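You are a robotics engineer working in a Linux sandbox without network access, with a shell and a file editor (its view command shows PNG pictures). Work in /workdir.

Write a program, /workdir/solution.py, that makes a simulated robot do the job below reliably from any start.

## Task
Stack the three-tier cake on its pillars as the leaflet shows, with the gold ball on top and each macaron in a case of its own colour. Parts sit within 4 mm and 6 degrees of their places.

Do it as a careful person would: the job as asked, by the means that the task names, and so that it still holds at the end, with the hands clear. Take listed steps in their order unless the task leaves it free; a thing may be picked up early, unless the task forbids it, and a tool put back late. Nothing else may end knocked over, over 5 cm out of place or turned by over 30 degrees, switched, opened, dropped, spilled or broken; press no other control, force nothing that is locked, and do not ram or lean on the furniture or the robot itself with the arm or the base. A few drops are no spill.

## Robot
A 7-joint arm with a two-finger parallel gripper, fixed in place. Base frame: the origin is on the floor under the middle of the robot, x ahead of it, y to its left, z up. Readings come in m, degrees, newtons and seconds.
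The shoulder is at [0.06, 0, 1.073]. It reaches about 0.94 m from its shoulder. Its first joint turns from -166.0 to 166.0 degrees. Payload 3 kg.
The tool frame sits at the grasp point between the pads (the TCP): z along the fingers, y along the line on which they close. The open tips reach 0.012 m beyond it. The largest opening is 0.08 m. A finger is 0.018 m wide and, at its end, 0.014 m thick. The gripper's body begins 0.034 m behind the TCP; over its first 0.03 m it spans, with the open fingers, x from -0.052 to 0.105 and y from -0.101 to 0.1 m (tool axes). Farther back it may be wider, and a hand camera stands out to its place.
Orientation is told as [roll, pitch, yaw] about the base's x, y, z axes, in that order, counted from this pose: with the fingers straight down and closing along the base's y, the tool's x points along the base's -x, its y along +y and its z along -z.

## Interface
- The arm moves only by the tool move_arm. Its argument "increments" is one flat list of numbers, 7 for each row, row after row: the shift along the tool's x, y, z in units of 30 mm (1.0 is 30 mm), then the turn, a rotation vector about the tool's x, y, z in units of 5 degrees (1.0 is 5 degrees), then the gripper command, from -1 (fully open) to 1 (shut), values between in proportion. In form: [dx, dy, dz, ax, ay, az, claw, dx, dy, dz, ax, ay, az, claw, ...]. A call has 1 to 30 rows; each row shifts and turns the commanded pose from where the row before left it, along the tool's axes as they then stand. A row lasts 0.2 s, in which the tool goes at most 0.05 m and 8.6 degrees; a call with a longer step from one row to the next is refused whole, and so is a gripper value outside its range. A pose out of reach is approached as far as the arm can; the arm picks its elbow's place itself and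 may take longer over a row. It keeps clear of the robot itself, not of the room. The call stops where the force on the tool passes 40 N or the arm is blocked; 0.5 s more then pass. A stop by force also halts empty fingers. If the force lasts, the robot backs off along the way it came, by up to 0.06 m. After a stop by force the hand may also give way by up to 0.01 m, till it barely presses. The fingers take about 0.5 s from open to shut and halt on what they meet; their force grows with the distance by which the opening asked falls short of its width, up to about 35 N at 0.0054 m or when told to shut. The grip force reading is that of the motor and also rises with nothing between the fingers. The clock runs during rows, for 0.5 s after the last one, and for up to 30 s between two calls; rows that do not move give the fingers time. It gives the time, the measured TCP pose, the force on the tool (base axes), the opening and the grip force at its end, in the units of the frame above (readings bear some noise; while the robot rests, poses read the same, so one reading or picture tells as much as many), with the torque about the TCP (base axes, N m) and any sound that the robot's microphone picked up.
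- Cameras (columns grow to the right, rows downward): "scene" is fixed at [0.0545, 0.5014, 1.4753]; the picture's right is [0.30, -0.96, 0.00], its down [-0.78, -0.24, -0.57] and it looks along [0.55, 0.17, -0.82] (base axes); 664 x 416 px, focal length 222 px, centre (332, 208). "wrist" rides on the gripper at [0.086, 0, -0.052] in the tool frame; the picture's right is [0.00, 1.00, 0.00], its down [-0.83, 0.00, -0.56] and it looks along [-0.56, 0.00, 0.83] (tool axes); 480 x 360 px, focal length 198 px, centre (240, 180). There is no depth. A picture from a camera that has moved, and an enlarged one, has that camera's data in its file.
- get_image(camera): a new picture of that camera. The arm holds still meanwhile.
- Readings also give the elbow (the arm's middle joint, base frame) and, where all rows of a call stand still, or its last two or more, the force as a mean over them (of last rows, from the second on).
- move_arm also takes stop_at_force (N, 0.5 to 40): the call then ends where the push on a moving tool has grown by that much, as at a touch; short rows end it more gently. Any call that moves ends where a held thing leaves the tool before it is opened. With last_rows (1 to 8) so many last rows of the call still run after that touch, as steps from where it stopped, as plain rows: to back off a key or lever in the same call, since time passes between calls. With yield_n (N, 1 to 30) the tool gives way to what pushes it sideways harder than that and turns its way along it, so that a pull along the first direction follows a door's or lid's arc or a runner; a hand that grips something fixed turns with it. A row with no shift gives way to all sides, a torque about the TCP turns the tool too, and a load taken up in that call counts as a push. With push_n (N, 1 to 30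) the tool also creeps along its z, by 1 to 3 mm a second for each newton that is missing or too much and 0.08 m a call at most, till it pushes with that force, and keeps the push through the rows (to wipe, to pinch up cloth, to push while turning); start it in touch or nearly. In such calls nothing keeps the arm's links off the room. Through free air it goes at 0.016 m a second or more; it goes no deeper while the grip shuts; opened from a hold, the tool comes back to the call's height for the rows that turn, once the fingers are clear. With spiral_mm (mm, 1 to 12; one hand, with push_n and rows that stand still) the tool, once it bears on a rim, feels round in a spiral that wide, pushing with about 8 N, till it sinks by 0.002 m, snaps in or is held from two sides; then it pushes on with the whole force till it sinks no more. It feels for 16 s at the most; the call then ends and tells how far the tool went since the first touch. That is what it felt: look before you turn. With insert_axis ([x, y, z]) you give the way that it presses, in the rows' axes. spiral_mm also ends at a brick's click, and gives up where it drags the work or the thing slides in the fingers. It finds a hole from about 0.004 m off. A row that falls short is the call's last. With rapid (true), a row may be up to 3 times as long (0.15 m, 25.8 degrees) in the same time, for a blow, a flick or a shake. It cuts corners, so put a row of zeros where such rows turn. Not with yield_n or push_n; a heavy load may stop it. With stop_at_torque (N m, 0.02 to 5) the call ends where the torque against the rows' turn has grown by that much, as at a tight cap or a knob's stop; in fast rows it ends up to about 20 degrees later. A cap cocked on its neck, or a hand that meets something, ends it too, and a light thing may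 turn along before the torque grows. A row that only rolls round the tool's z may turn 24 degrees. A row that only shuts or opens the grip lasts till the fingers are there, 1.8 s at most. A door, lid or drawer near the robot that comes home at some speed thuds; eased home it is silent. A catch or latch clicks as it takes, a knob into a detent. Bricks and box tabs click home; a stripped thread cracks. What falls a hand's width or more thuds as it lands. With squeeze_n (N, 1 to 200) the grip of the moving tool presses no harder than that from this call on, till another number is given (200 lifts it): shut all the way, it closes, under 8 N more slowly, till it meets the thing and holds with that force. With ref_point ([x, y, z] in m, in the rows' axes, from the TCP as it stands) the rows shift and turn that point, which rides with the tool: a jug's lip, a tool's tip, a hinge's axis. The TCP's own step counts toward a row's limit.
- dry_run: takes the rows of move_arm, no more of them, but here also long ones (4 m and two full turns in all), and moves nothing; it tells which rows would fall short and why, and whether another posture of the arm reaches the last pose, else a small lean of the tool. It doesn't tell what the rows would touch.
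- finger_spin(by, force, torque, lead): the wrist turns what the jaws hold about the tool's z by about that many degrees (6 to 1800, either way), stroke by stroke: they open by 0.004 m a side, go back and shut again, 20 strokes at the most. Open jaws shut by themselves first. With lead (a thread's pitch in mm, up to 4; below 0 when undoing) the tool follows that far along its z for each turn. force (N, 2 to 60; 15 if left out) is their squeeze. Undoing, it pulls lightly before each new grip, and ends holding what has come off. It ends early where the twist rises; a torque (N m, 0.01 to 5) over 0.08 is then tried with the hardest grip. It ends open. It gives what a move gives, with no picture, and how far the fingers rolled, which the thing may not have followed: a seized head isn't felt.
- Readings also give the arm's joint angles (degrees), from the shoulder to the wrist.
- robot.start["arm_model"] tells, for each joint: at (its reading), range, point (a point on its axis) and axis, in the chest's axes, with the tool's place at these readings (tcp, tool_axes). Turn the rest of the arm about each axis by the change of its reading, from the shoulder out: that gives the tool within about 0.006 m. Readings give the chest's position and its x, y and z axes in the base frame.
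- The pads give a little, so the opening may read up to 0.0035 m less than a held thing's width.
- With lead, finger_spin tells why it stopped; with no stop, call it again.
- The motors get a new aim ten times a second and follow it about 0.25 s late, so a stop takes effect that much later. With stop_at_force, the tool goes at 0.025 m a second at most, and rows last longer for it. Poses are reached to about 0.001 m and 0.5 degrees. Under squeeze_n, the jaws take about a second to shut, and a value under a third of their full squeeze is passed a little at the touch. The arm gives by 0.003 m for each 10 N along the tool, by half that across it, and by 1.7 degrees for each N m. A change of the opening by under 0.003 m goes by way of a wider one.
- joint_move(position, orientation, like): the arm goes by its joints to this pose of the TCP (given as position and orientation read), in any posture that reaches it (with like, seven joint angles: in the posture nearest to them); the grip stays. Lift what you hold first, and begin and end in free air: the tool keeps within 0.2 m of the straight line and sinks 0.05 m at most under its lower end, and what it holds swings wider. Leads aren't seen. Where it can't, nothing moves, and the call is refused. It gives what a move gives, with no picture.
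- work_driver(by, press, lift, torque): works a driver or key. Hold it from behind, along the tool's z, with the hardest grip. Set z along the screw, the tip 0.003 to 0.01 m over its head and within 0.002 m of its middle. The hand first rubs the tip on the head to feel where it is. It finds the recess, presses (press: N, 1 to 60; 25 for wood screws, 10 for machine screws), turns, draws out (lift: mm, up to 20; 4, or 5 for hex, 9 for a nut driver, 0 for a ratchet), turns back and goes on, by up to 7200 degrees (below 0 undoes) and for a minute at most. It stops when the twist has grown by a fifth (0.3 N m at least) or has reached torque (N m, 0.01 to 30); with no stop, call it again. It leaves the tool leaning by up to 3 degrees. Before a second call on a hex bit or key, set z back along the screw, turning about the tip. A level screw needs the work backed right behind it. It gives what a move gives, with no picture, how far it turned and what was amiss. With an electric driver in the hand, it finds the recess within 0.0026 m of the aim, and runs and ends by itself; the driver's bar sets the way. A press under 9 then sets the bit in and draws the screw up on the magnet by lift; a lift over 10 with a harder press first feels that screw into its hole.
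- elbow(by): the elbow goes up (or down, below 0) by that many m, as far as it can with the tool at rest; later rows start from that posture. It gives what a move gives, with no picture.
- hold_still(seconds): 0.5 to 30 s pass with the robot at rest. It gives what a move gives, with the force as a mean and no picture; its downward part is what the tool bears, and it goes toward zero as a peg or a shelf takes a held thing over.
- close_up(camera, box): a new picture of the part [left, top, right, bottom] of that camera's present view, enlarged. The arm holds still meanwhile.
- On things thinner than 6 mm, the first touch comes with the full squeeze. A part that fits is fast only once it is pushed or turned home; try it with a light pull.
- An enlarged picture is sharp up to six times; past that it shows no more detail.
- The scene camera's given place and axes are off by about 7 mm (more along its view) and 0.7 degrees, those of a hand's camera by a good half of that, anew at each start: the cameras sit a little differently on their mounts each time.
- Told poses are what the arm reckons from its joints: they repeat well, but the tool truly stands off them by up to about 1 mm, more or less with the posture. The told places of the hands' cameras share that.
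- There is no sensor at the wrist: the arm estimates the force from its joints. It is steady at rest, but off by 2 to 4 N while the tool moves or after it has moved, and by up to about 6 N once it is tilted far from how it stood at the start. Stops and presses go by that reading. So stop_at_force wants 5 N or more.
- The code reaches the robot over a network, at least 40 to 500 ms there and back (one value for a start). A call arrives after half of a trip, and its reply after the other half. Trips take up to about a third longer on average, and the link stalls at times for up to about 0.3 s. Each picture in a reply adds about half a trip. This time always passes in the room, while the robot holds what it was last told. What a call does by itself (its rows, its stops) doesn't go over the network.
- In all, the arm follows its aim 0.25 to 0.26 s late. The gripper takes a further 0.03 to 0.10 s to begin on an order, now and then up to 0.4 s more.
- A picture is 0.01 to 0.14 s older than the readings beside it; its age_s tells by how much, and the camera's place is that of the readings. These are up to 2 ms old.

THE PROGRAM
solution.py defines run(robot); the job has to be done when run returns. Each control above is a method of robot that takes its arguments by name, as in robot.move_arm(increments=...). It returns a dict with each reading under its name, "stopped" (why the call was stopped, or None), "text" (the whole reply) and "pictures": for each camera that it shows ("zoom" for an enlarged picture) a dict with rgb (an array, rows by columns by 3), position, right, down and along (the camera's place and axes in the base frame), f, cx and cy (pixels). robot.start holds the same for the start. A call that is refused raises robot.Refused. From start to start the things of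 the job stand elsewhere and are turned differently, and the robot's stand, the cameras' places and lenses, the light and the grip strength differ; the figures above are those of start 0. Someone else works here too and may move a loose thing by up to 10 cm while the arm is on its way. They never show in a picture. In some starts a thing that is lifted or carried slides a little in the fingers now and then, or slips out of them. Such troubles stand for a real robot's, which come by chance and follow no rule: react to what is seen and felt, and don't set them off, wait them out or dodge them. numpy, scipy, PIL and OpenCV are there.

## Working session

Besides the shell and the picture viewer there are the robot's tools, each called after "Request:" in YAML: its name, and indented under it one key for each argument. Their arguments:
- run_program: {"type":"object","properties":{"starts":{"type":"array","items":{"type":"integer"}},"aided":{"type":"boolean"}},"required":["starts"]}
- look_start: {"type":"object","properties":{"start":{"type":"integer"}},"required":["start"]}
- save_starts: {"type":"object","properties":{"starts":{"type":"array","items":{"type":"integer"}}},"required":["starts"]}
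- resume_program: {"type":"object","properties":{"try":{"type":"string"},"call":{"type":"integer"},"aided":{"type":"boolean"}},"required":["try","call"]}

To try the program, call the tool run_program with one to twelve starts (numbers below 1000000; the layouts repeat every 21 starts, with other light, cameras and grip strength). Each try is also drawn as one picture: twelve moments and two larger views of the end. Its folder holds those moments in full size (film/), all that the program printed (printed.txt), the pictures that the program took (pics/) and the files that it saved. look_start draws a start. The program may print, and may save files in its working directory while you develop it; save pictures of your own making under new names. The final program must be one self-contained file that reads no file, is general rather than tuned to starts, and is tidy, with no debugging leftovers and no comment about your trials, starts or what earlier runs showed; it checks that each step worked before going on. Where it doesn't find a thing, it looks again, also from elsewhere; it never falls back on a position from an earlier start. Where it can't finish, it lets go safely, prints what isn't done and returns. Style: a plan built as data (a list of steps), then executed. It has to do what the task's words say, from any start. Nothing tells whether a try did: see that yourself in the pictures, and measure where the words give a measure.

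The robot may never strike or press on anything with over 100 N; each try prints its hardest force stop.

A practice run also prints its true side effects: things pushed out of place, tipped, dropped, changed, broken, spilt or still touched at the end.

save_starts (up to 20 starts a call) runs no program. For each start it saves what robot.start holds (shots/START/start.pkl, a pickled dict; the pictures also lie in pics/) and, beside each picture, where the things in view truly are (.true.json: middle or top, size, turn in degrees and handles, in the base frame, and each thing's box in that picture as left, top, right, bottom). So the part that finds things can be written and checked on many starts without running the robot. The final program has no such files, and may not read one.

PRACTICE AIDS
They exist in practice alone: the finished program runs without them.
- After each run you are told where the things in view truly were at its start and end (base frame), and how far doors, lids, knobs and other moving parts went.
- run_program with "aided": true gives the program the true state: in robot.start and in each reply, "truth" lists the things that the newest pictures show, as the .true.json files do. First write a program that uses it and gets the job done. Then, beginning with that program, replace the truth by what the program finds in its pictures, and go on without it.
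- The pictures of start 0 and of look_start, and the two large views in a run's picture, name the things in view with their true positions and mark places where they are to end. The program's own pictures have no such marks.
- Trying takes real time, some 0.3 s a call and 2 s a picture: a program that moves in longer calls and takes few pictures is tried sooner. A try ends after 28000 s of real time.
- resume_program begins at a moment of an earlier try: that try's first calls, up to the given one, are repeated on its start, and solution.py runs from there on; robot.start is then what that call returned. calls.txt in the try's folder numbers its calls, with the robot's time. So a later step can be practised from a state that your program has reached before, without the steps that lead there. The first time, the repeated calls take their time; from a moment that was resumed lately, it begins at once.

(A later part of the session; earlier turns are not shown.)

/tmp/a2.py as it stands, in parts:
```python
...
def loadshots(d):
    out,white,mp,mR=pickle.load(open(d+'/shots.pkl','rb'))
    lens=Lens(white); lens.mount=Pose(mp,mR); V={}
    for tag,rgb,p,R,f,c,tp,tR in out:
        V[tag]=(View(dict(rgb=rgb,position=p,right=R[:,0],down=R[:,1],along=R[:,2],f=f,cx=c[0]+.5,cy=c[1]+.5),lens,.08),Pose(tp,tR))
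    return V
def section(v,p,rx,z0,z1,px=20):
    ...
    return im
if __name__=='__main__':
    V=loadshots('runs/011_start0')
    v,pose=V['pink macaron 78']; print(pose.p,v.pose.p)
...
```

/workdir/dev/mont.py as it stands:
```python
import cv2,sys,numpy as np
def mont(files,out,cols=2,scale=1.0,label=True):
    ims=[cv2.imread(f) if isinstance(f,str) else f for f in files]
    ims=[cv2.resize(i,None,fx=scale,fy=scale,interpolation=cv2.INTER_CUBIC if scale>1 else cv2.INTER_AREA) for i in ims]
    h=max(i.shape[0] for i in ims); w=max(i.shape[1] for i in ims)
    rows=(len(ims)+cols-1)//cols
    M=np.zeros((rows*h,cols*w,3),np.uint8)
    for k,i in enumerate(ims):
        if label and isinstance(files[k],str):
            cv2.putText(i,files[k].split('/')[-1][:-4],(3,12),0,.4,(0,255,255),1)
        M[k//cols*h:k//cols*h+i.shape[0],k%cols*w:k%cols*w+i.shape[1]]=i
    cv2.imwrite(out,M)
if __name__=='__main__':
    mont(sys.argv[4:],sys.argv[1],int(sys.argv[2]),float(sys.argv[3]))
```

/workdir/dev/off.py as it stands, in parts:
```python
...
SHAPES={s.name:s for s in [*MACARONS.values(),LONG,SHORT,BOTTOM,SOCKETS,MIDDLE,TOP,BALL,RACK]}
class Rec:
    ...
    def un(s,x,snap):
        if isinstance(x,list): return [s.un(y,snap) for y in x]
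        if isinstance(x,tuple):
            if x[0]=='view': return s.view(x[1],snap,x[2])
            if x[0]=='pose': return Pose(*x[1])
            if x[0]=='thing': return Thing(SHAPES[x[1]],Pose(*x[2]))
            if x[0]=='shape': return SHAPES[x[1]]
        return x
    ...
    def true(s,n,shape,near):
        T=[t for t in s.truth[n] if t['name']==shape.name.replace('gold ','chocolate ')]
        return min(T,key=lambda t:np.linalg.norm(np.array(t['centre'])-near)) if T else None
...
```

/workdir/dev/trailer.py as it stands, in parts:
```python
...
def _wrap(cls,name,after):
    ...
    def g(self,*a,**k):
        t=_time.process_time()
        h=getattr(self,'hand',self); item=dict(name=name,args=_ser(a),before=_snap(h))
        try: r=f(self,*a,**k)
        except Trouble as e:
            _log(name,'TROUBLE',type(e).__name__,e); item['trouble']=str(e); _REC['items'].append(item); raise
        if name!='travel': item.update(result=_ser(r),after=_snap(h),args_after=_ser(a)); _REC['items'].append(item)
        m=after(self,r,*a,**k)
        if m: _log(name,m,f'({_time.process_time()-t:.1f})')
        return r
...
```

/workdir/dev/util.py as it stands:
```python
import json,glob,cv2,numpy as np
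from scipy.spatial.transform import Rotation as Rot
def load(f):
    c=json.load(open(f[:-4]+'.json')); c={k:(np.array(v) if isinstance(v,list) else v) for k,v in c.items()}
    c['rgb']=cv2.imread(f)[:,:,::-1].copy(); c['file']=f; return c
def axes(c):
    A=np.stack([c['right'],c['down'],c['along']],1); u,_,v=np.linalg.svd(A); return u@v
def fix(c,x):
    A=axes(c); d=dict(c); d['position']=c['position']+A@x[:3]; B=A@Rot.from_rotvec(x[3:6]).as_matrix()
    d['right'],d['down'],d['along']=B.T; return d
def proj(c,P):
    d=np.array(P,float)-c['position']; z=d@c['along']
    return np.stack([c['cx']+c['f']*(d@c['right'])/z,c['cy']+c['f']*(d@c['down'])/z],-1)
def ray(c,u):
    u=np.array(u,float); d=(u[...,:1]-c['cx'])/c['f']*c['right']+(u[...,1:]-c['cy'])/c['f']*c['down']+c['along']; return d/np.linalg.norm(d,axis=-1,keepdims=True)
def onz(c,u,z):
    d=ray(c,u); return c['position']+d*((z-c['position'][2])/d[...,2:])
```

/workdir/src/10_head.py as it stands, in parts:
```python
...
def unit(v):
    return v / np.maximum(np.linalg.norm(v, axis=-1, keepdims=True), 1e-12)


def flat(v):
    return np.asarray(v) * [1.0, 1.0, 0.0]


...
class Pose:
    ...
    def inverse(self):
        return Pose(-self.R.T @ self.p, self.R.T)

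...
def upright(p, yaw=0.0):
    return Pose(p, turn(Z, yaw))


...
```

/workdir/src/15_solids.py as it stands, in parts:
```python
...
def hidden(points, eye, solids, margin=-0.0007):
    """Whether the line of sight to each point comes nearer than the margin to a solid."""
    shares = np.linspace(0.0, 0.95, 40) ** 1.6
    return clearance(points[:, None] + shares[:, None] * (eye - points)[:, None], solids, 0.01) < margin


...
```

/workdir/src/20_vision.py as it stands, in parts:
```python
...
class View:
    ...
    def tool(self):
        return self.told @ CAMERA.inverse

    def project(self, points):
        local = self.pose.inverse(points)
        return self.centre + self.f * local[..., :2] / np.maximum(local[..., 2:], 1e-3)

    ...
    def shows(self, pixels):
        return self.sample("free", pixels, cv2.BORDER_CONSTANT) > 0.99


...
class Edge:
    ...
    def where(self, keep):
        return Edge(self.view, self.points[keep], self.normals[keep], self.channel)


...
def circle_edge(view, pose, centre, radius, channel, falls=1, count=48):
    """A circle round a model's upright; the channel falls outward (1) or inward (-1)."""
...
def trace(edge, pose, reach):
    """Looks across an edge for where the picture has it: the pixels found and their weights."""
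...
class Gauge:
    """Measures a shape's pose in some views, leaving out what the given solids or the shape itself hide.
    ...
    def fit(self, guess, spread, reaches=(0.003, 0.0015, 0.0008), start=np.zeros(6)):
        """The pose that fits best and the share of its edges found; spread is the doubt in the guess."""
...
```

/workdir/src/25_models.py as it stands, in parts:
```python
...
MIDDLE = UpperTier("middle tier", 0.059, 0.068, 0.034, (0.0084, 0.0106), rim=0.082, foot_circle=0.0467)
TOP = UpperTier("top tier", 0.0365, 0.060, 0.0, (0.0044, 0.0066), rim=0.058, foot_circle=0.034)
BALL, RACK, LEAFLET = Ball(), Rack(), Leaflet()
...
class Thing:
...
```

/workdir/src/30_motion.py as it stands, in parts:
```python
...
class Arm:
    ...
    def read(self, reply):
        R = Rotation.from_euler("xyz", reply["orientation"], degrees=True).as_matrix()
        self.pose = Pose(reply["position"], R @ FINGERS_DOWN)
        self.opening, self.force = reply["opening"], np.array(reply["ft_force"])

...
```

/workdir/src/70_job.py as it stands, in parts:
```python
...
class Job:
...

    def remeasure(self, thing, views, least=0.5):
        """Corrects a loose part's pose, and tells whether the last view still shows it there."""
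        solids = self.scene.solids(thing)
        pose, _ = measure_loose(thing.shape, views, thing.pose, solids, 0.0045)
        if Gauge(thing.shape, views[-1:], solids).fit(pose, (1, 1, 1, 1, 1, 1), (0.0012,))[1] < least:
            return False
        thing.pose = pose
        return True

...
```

View /tmp/m.png

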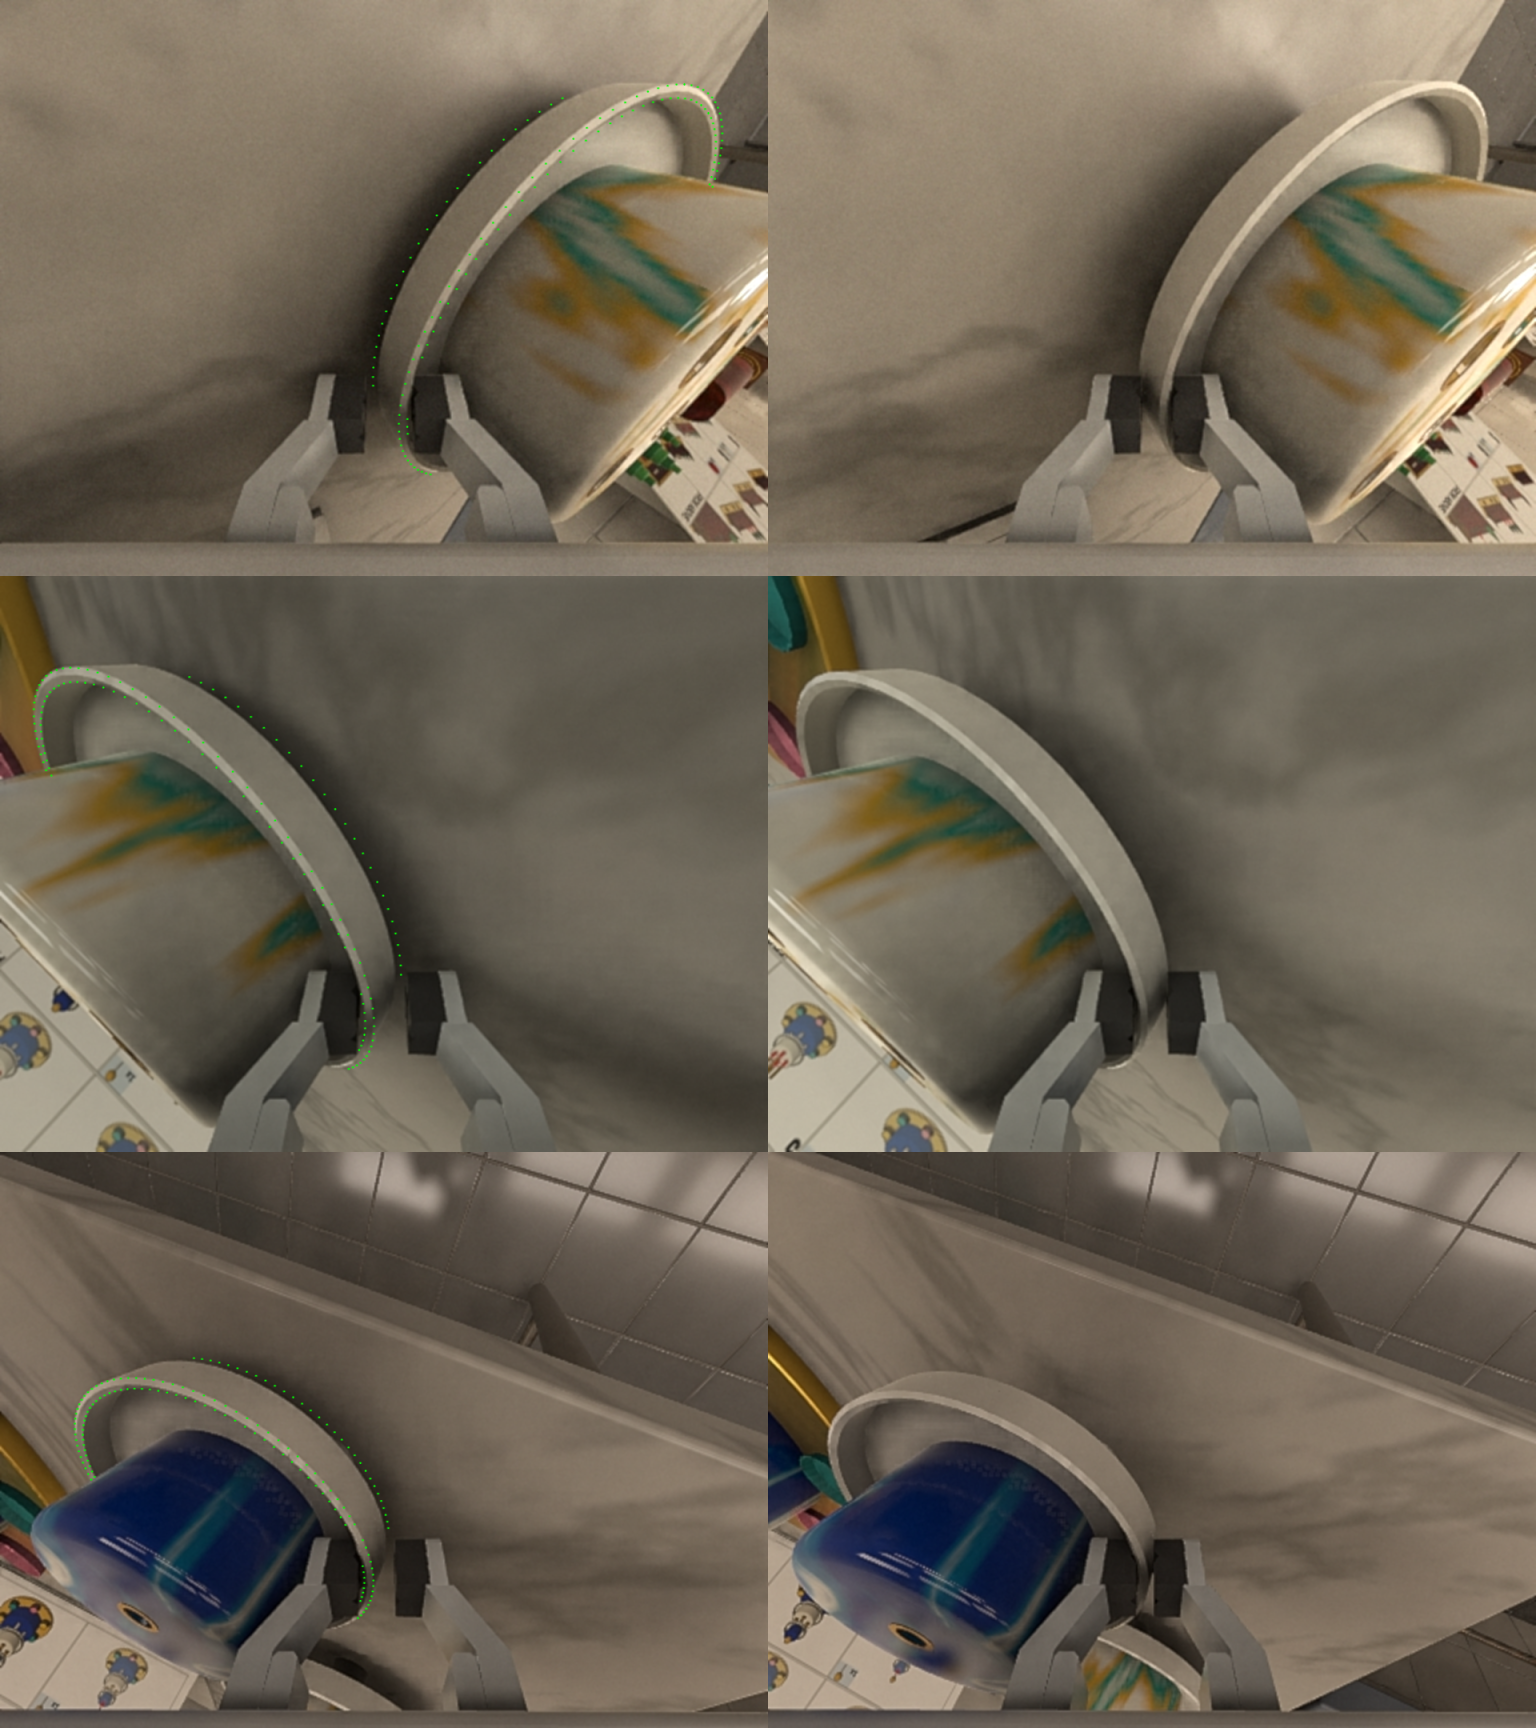

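```bash
cd /workdir; cat > /tmp/a3.py <<'E'
exec(open('/tmp/a2.py').read().split("if __name__")[0])
V=loadshots('runs/011_start0')
v,pose=V['middle tier 78']; a=section(v,np.array([*pose.p[:2],.74]),88,-4,76,11)
v,pose=V['top tier 78']; b=section(v,np.array([*pose.p[:2],.74]),88,-4,76,11)
cv2.imwrite('/tmp/m.png',np.vstack([a,b]))
for tag in ('middle tier 78','top tier 78'): print(V[tag][0].pose.p-V[tag][1].p)
# joint fit of dimensions
data=[]
for d in sorted(glob.glob('runs/01[34]_start*')):
    r=Rec(d)
    for it in r.items:
        if it['name']=='remeasure' and it['result']:
            th,vs=r.un(it['args_after'],it['before']); data.append((th,vs))
for d in ('runs/011_start0','runs/011_start5'):
    V=loadshots(d)
    for sh in (MIDDLE,TOP): data.append((Thing(sh,V[sh.name+' 78'][1]),[V[sh.name+' 45'][0],V[sh.name+' 78'][0]]))
for sh in (MIDDLE,TOP):
    res={}
    for th,vs in [x for x in data if x[0].shape is sh]:
        class S(Shape):
            middle=sh.middle
            def solids(s,p): return sh.solids(p)[1:]
            def edges(s,v,p): 
                e=sh.edges(v,p); return e[:-3]+e[-2:]
        pose,sup=Gauge(S(),vs).fit(upright([*th.pose.p[:2],th.pose.p[2]],th.pose.yaw),(3,3,3,.3,.3,3))
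        for v in vs:
            eye=pose.inverse(v.pose.p)
            for nm,rad,z,ch,f in (('bot',sh.rim,sh.RIM_BOTTOM,'colour',1),('out',sh.rim,sh.RIM_TOP,'light',1),('in',sh.rim-.003,sh.RIM_TOP,'light',-1)):
                e=circle_edge(v,pose,z*Z,rad,ch,f,120)
                k=np.sum(unit(flat(e.points))*unit(eye-e.points),axis=1)>.25 if nm=='bot' else ~hidden(pose(e.points),v.pose.p,sh.solids(pose)[2:],0.001)
                e=e.where(k&v.shows(v.project(pose(e.points))))
                if len(e.points)<5: continue
                found,w,size=trace(e,pose,.0018); px=v.project(pose(e.points))
                dz=np.sum((v.project(pose(e.points+.001*Z))-px)*e.normals,1); dr=np.sum((v.project(pose(e.points+.001*unit(flat(e.points))))-px)*e.normals,1)
                res.setdefault(nm,[]).append(np.column_stack([dr*size*1e3,dz*size*1e3,np.sum((found-px)*e.normals,1)*size*1e3])[w>.5])
        res.setdefault('z',[]).append(pose.p[2])
    print(sh.name,np.round(np.array(res.pop('z'))*1e3-740,1))
    for nm,A in res.items():
        A=np.vstack(A); x=least_squares(lambda x:A[:,:2]@x-A[:,2],[0,0],loss='cauchy',f_scale=.3).x; print(' ',nm,len(A),'dr,dz',x)
E
python3 /tmp/a3.py
```

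```text
[ 0.1378 -0.1012  0.0674]
[0.1417 0.0059 0.0576]Traceback (most recent call last):
  File "/tmp/a3.py", line 13, in <module>
    th,vs=r.un(it['args_after'],it['before']); data.append((th,vs))
    ^^^^^
ValueError: too many values to unpack (expected 2)
```

View /tmp/m.png

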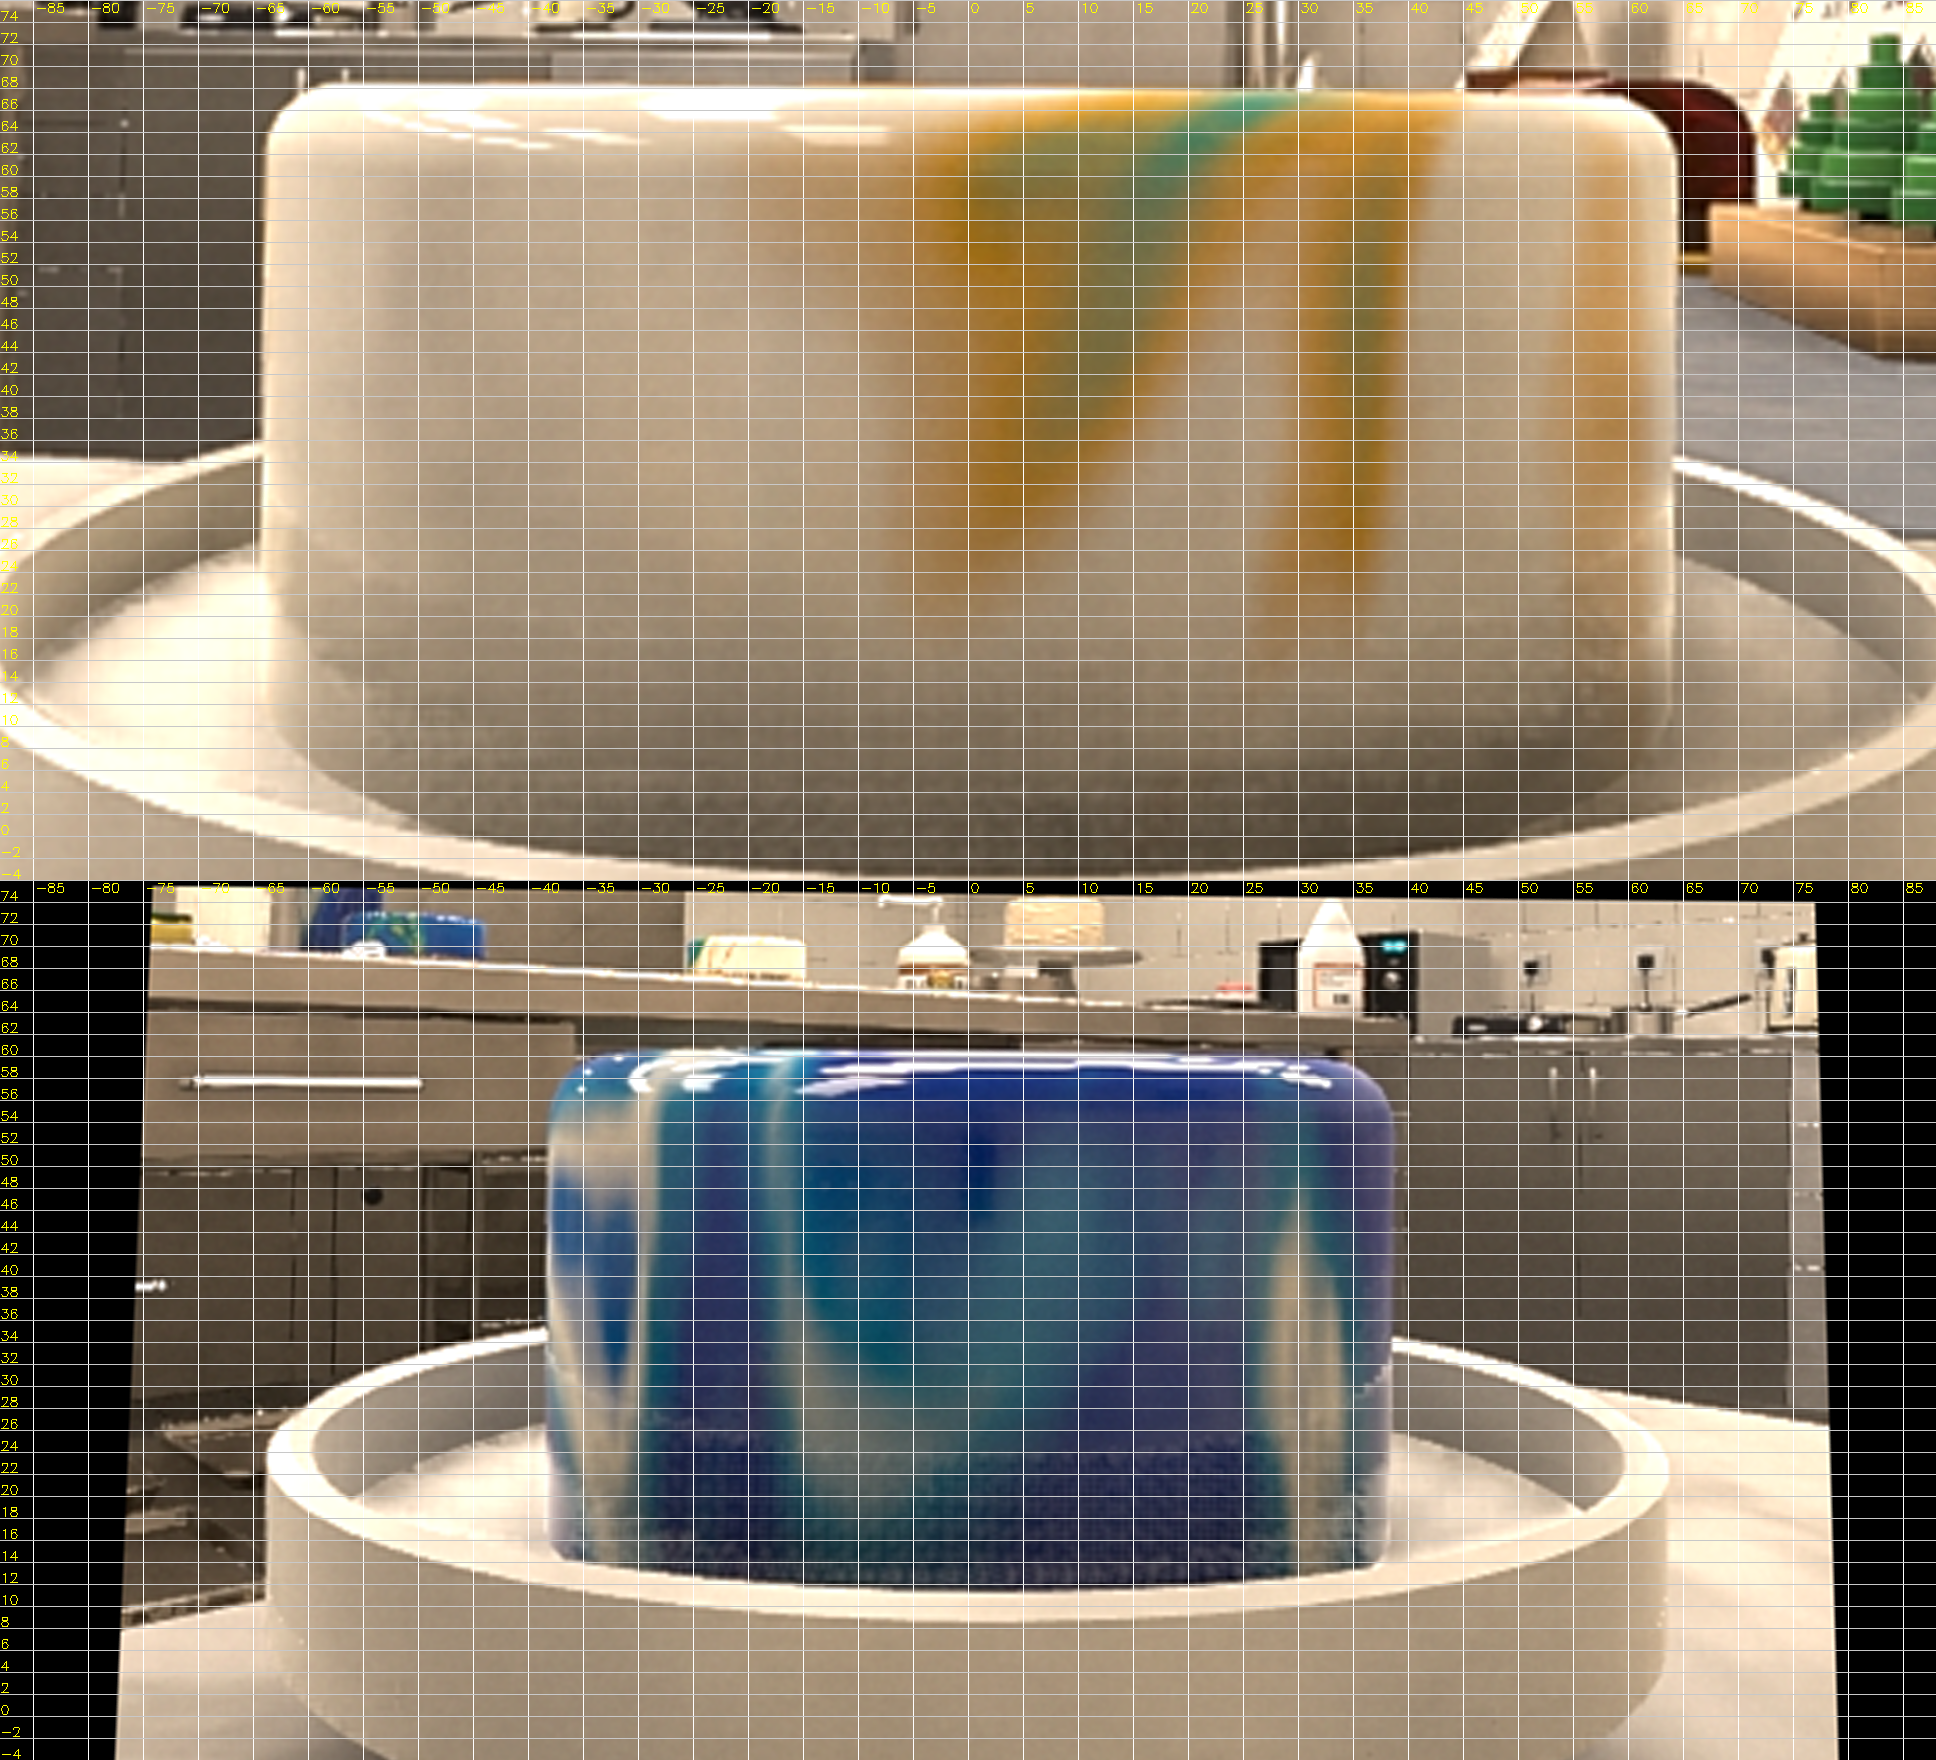

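```bash
cd /workdir; sed -i "s/th,vs=r.un(it\['args_after'\],it\['before'\]);/th,vs=r.un(it['args_after'],it['before'])[:2];/" /tmp/a3.py; python3 /tmp/a3.py
```

```text
[ 0.1378 -0.1012  0.0674]
[0.1417 0.0059 0.0576]
middle tier [-0.6 -0.3 -0.5 -0.3 -0.5 -0.2 -0.6 -0.2 -0.5 -0.1 -1.4 -0.7 -1.6 -0.7 -1.5 -0.8 -1.3 -0.9 -1.4 -0.7  0.3  0.5  0.4  0.6  0.4  0.5  0.4  0.7  0.5 -1.2 -0.8 -1.4 -0.9
 -1.2 -1.  -1.  -0.8 -1.3 -0.6 -1.2 -0.7 -1.2 -0.9  0.1  0.5  0.2  0.4  0.6  0.5  0.7  0.1  0.5 -0.   0.7  0.4 -0.7  0. ]
  out 7526 dr,dz [ 0.1803 -0.6132]
  in 6824 dr,dz [-0.1507 -0.7641]
  bot 514 dr,dz [-0.6252 -0.1908]
top tier [-0.9 -1.  -0.6 -0.7 -1.6 -1.4 -1.5 -1.   0.1 -0.3  0.1  0.1 -1.  -0.1]
  out 2258 dr,dz [ 0.1127 -0.0315]
  in 2228 dr,dz [-0.1193 -0.2649]
  bot 185 dr,dz [-0.7276  0.6628]
```

```bash
cd /workdir; cat > dev/stats.py <<'E'
exec(open('/workdir/dev/off.py').read())
np.set_printoptions(precision=1,suppress=True,linewidth=200)
pat=sys.argv[1]
for d in sorted(glob.glob(pat)):
    r=Rec(d); prev=None; out=[]
    for it in r.items:
        if it['name']=='choose_grip': prev=None
        if it['name']=='measure_held' and 'after' in it:
            sh=SHAPES[it['after']['held'][0][0]]; n=it['args'][0][1]; tool=Pose(*it['before']['pose']); est=tool@Pose(*it['after']['held'][0][1])
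            c=est(.036*Z) if sh is BALL else est(sh.middle); t=r.true(n,sh,c)
            if t is None or np.linalg.norm(c-t['centre'])>.04: prev=None; continue
            loc=tool.inverse(np.array(t['centre']))*1e3
            if prev is not None and np.linalg.norm(loc-prev)>1.8: out.append(f"{sh.name} p{n} slid {loc-prev} esterr {(c-t['centre'])*1e3} tilt {est.lean:.0f}/{t['tilt']}")
            prev=loc
    print(d,out)
E
python3 dev/stats.py 'runs/012_start*'; grep -h "TROUBLE\|lower False" runs/012_start*/log.txt | grep -v "Slipped\|met something" | cut -d' ' -f3-12 | sort | uniq -c | sort -rn | head -8; for s in 0 1 2 3 4 5 6 7 8 9; do grep -h survey runs/012_start$s/log.txt | sed "s/.*loose/$s/; s/'//g"; done
```

```text
runs/012_start0 []
runs/012_start1 []
runs/012_start2 ['middle tier p101 slid [ 6.  -2.4  7.2] esterr [ 1.1  1.1 19.4] tilt 5/17', 'middle tier p103 slid [ 4.   2.2 -9.1] esterr [ 1.9  3.1 10. ] tilt 1/24']
runs/012_start3 []
runs/012_start4 ['teal macaron p54 slid [-1.4  0.6  2.6] esterr [0.7 0.3 0.7] tilt 1/1']
runs/012_start5 []
runs/012_start6 ['pink macaron p57 slid [1.4 0.4 1.5] esterr [ 0.2 -0.9 -0. ] tilt 1/1']
runs/012_start7 ['pink macaron p26 slid [-1.2  0.   7.1] esterr [-0.1 -1.2  2.4] tilt 1/1']
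runs/012_start8 []
runs/012_start9 ['teal macaron p58 slid [-1.1 -1.  -1.3] esterr [-0.   1.5  0.5] tilt 3/2', 'long pillar p79 slid [-0.7  1.8  0.8] esterr [  2.1   1.4 -14.4] tilt 0/4']
     31 travel TROUBLE NoWay there is no clear way to the
      6 TROUBLE Trouble it doesn't go into its seat
      2 TROUBLE Trouble it is no longer where it was
      1 lower False off [-0.8 -0.3 15.5] F [ 0.2 
      1 lower False off [-0.7  0.2 18.5] F [ 0.3
      1 lower False off [-0.6 -0.  15.8] F [-0.1 -1.1
      1 lower False off [-0.6  0.4 16.4] F [ 0.1
      1 lower False off [-0.6  0.2 19.7] F [-0.1 -0.4
0 [gold, midd, pink, pink, teal, teal, top , yell, yell, yell, yell, yell, yell] racked 9 fixtures 2 (22.1)
1 [gold, midd, pink, pink, teal, teal, top , yell, yell, yell] racked 9 fixtures 2 (23.6)
2 [gold, midd, pink, pink, teal, top , yell, yell, yell, yell, yell] racked 9 fixtures 2 (21.5)
3 [gold, midd, pink, pink, pink, teal, teal, teal, top , yell, yell, yell] racked 9 fixtures 2 (26.3)
4 [gold, midd, pink, pink, teal, teal, teal, top , yell, yell, yell, yell, yell, yell, yell] racked 9 fixtures 2 (25.1)
5 [gold, midd, pink, pink, teal, teal, top , yell, yell, yell, yell, yell] racked 9 fixtures 2 (21.1)
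6 [gold, midd, pink, pink, teal, teal, top , yell, yell, yell, yell, yell, yell, yell] racked 9 fixtures 2 (24.1)
7 [gold, midd, pink, pink, teal, teal, top , yell, yell] racked 9 fixtures 2 (26.0)
8 [gold, midd, pink, pink, teal, teal, top , yell, yell, yell] racked 9 fixtures 2 (20.9)
9 [gold, midd, pink, pink, teal, teal, teal, top , yell, yell, yell] racked 9 fixtures 2 (25.8)
```

```bash
cd /workdir && ls -la . src dev && wc -l src/*.py && cat src/10_head.py src/15_solids.py
```

```text
.:
total 124
drwxr-xr-x  9 agent agent  4096 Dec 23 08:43 .
drwxr-xr-x 22 root  root   4096 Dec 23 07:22 ..
drwxr-xr-x  2 agent agent  4096 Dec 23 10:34 __pycache__
drwxr-xr-x  2 agent agent  4096 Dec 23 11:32 dev
drwxr-xr-x  2 agent agent  4096 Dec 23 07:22 pics
drwxr-xr-x 38 agent agent  4096 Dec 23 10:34 runs
drwxr-xr-x 12 agent agent  4096 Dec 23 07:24 shots
-rw-r--r--  1 agent agent 82715 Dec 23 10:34 solution.py
drwxr-xr-x  2 agent agent  4096 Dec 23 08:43 src
drwxr-xr-x  3 agent agent  4096 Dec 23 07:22 start0

dev:
total 64
drwxr-xr-x 2 agent agent 4096 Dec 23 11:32 .
drwxr-xr-x 9 agent agent 4096 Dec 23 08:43 ..
-rw-r--r-- 1 agent agent 1704 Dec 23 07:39 ba.py
-rw-r--r-- 1 agent agent 3344 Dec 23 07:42 base.py
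-rwxr-xr-x 1 agent agent  145 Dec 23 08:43 build.sh
-rw-r--r-- 1 agent agent 2300 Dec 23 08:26 cals.pkl
-rw-r--r-- 1 agent agent 2010 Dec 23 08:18 collect.py
-rw-r--r-- 1 agent agent 2861 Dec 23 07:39 dims.py
-rw-r--r-- 1 agent agent 1966 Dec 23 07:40 dims2.py
-rw-r--r-- 1 agent agent  759 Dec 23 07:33 mont.py
-rw-r--r-- 1 agent agent 2895 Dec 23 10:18 off.py
-rw-r--r-- 1 agent agent  885 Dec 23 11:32 stats.py
-rw-r--r-- 1 agent agent 1890 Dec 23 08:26 t_cal.py
-rw-r--r-- 1 agent agent 5142 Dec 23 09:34 trailer.py
-rw-r--r-- 1 agent agent  965 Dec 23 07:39 util.py

src:
total 92
drwxr-xr-x 2 agent agent  4096 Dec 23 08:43 .
drwxr-xr-x 9 agent agent  4096 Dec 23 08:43 ..
-rw-r--r-- 1 agent agent  3864 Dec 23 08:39 10_head.py
-rw-r--r-- 1 agent agent  3323 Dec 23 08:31 15_solids.py
-rw-r--r-- 1 agent agent 12994 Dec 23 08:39 20_vision.py
-rw-r--r-- 1 agent agent 10318 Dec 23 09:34 25_models.py
-rw-r--r-- 1 agent agent  7831 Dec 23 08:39 30_motion.py
-rw-r--r-- 1 agent agent 10631 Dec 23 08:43 40_find.py
-rw-r--r-- 1 agent agent  3901 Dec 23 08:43 50_scene.py
-rw-r--r-- 1 agent agent  6884 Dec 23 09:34 60_hand.py
-rw-r--r-- 1 agent agent 14752 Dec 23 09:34 70_job.py
  145 src/10_head.py
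   73 src/15_solids.py
  262 src/20_vision.py
  219 src/25_models.py
  154 src/30_motion.py
  202 src/40_find.py
   81 src/50_scene.py
  116 src/60_hand.py
  304 src/70_job.py
 1556 total
"""Stacks the three-tier cake in the leaflet's order.

The hand camera is calibrated on the bottom tier's sockets, every part is measured just before it is
gripped and again in the hand, and every placing is felt home and then checked in a picture.
Lengths are in metres, angles in degrees, and a part's origin is the middle of its underside.
"""
import itertools
from dataclasses import dataclass

import cv2
import numpy as np
from scipy.ndimage import gaussian_filter1d
from scipy.optimize import least_squares
from scipy.spatial.transform import Rotation

X, Y, Z = np.eye(3)

USUAL_COUNTER_HEIGHT = 0.74
SHOULDER = np.array([0.06, 0.0, 1.073])
FINGER_TIP, FULL_OPENING, CEILING = 0.012, 0.08, 1.13


class Trouble(Exception):
    """An attempt at a step has failed."""


class NoWay(Trouble):
    """The arm can't get to a pose."""


class Slipped(Trouble):
    """The held part has left the fingers."""


# ---------------------------------------------------------------------------------------- geometry

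def unit(v):
    return v / np.maximum(np.linalg.norm(v, axis=-1, keepdims=True), 1e-12)


def flat(v):
    return np.asarray(v) * [1.0, 1.0, 0.0]


def heading(angle):
    a = np.radians(angle)
    return np.stack([np.cos(a), np.sin(a), np.zeros_like(a)], axis=-1)


def bearing(v):
    return np.degrees(np.arctan2(v[..., 1], v[..., 0]))


def wrap(angle, period=360.0):
    return (angle + period / 2) % period - period / 2


def turn(axis, angle=1.0):
    return Rotation.from_rotvec(np.radians(angle) * np.asarray(axis, float)).as_matrix()


def turn_vector(R):
    return np.degrees(Rotation.from_matrix(R).as_rotvec())


def angle_between(a, b):
    return float(np.degrees(np.arccos(np.clip(unit(a) @ unit(b), -1.0, 1.0))))


def swing(a, b):
    """The smallest rotation that takes direction a to direction b."""
    return turn(unit(np.cross(a, b)), angle_between(a, b))


FINGERS_DOWN = np.diag([-1.0, 1.0, -1.0])


def hand_axes(yaw, pitch=0.0):
    """Fingers down and turned by yaw; a positive pitch raises the camera's side."""
    return turn(Z, yaw) @ FINGERS_DOWN @ turn(Y, pitch)


class Pose:
    def __init__(self, p=(0.0, 0.0, 0.0), R=np.eye(3)):
        self.p, self.R = np.array(p, float), np.array(R, float)

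    def __matmul__(self, other):
        return Pose(self.p + self.R @ other.p, self.R @ other.R)

    def __call__(self, points):
        return np.asarray(points) @ self.R.T + self.p

    @property
    def inverse(self):
        return Pose(-self.R.T @ self.p, self.R.T)

    @property
    def axis(self):
        return self.R[:, 2]

    @property
    def yaw(self):
        return float(bearing(swing(self.axis, Z) @ self.R[:, 0]))

    @property
    def lean(self):
        return angle_between(self.axis, Z)

    def shifted(self, shift):
        return Pose(self.p + shift, self.R)

    def turned(self, R, pivot):
        return Pose(pivot + R @ (self.p - pivot), R @ self.R)

    def toward(self, other, share):
        return Pose(self.p + share * (other.p - self.p), self.R @ turn(turn_vector(self.R.T @ other.R), share))

    def gap(self, other):
        """Distance and angle to another pose."""
        return float(np.linalg.norm(other.p - self.p)), float(np.linalg.norm(turn_vector(self.R.T @ other.R)))


def upright(p, yaw=0.0):
    return Pose(p, turn(Z, yaw))


def circle(radius, z=0.0, count=48):
    return radius * heading(np.arange(count) * 360.0 / count) + z * Z


def span(reach, step):
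    return np.arange(-np.floor(reach / step), np.floor(reach / step) + 1) * step


def apart(a, b):
    return float(np.linalg.norm(flat(a - b)))


CAMERA = Pose([0.086, 0.0, -0.052], np.array([[0, 1, 0], [-0.8274, 0, -0.5616], [-0.5616, 0, 0.8274]]).T)


def camera_at(position, axes):
    """The tool pose that puts the hand camera at a position."""
    return Pose(position - axes @ CAMERA.p, axes)


# ------------------------------------------------------------------------------------------ solids

def signed_distance(beyond):
    return np.sqrt(np.square(np.maximum(beyond, 0)).sum(axis=0)) + np.minimum(np.max(beyond, axis=0), 0)


class Drum:
    """A cylinder round a pose's upright, with rounded edges."""

    def __init__(self, pose, radius, bottom, top, rounding=0.0):
        self.centre, self.axis, self.rounding = pose((bottom + top) / 2 * Z), pose.axis, rounding
        self.radius, self.half = radius - rounding, (top - bottom) / 2 - rounding
        self.size = np.hypot(radius, (top - bottom) / 2)

    def distance(self, points):
        d = points - self.centre
        along = d @ self.axis
        out = np.sqrt(np.maximum(np.einsum("...k,...k", d, d) - along ** 2, 0))
        return signed_distance(np.array([out - self.radius, np.abs(along) - self.half])) - self.rounding


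class Block:
    def __init__(self, pose, low, high):
        self.centre, self.axes = pose(np.add(low, high) / 2), pose.R
        self.half = np.subtract(high, low) / 2
        self.size = np.linalg.norm(self.half)

    def distance(self, points):
        return signed_distance(np.moveaxis(np.abs((points - self.centre) @ self.axes) - self.half, -1, 0))


def clearance(points, solids, enough=0.06):
    """The least distance from the solids of each set of points (the last two axes), up to enough."""
    sets = points.reshape(-1, *points.shape[-2:])
    least = np.full(len(sets), enough)
    low, high = sets.min(axis=1), sets.max(axis=1)
    for solid in solids:
        near = np.linalg.norm(solid.centre - np.clip(solid.centre, low, high), axis=1) < solid.size + enough
        if near.any():
            least[near] = np.minimum(least[near], solid.distance(sets[near]).min(axis=1))
    return least.reshape(points.shape[:-2])


def hidden(points, eye, solids, margin=-0.0007):
    """Whether the line of sight to each point comes nearer than the margin to a solid."""
    shares = np.linspace(0.0, 0.95, 40) ** 1.6
    return clearance(points[:, None] + shares[:, None] * (eye - points)[:, None], solids, 0.01) < margin


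def box_skin(xs, ys, zs, spacing):
    axes = [np.linspace(lo, hi, max(2, int(np.ceil((hi - lo) / spacing)) + 1)) for lo, hi in (xs, ys, zs)]
    grid = np.array(list(itertools.product(*axes)))
    return grid[((grid == grid.min(axis=0)) | (grid == grid.max(axis=0))).any(axis=1)]


HAND_SKIN = np.vstack([
    box_skin((-0.019, 0.019), (-0.1, 0.1), (-0.046, -0.034), 0.0125),
    box_skin((-0.031, 0.031), (-0.103, 0.103), (-0.12, -0.075), 0.035),
    box_skin((-0.024, 0.024), (-0.102, 0.102), (-0.075, -0.06), 0.03),
    box_skin((-0.053, -0.028), (-0.016, 0.016), (-0.085, -0.044), 0.016),
    box_skin((0.072, 0.11), (-0.016, 0.016), (-0.083, -0.046), 0.019),
    box_skin((0.03, 0.072), (-0.006, 0.006), (-0.095, -0.07), 0.02),
    box_skin((-0.045, 0.045), (-0.1, 0.1), (-0.17, -0.12), 0.05),
])
FINGER_PROFILE = [(0.012, 0.0, 0.014), (0.003, 0.0, 0.014), (-0.006, 0.0, 0.014),
                  (-0.015, 0.011, 0.021), (-0.024, 0.01, 0.026), (-0.034, 0.01, 0.026)]


def finger_skin(opening):
    return np.array([(x, side * (opening / 2 + y), z) for z, inner, outer in FINGER_PROFILE
                     for y in (inner, outer) for x in (-0.009, 0.0, 0.009) for side in (-1, 1)])
```

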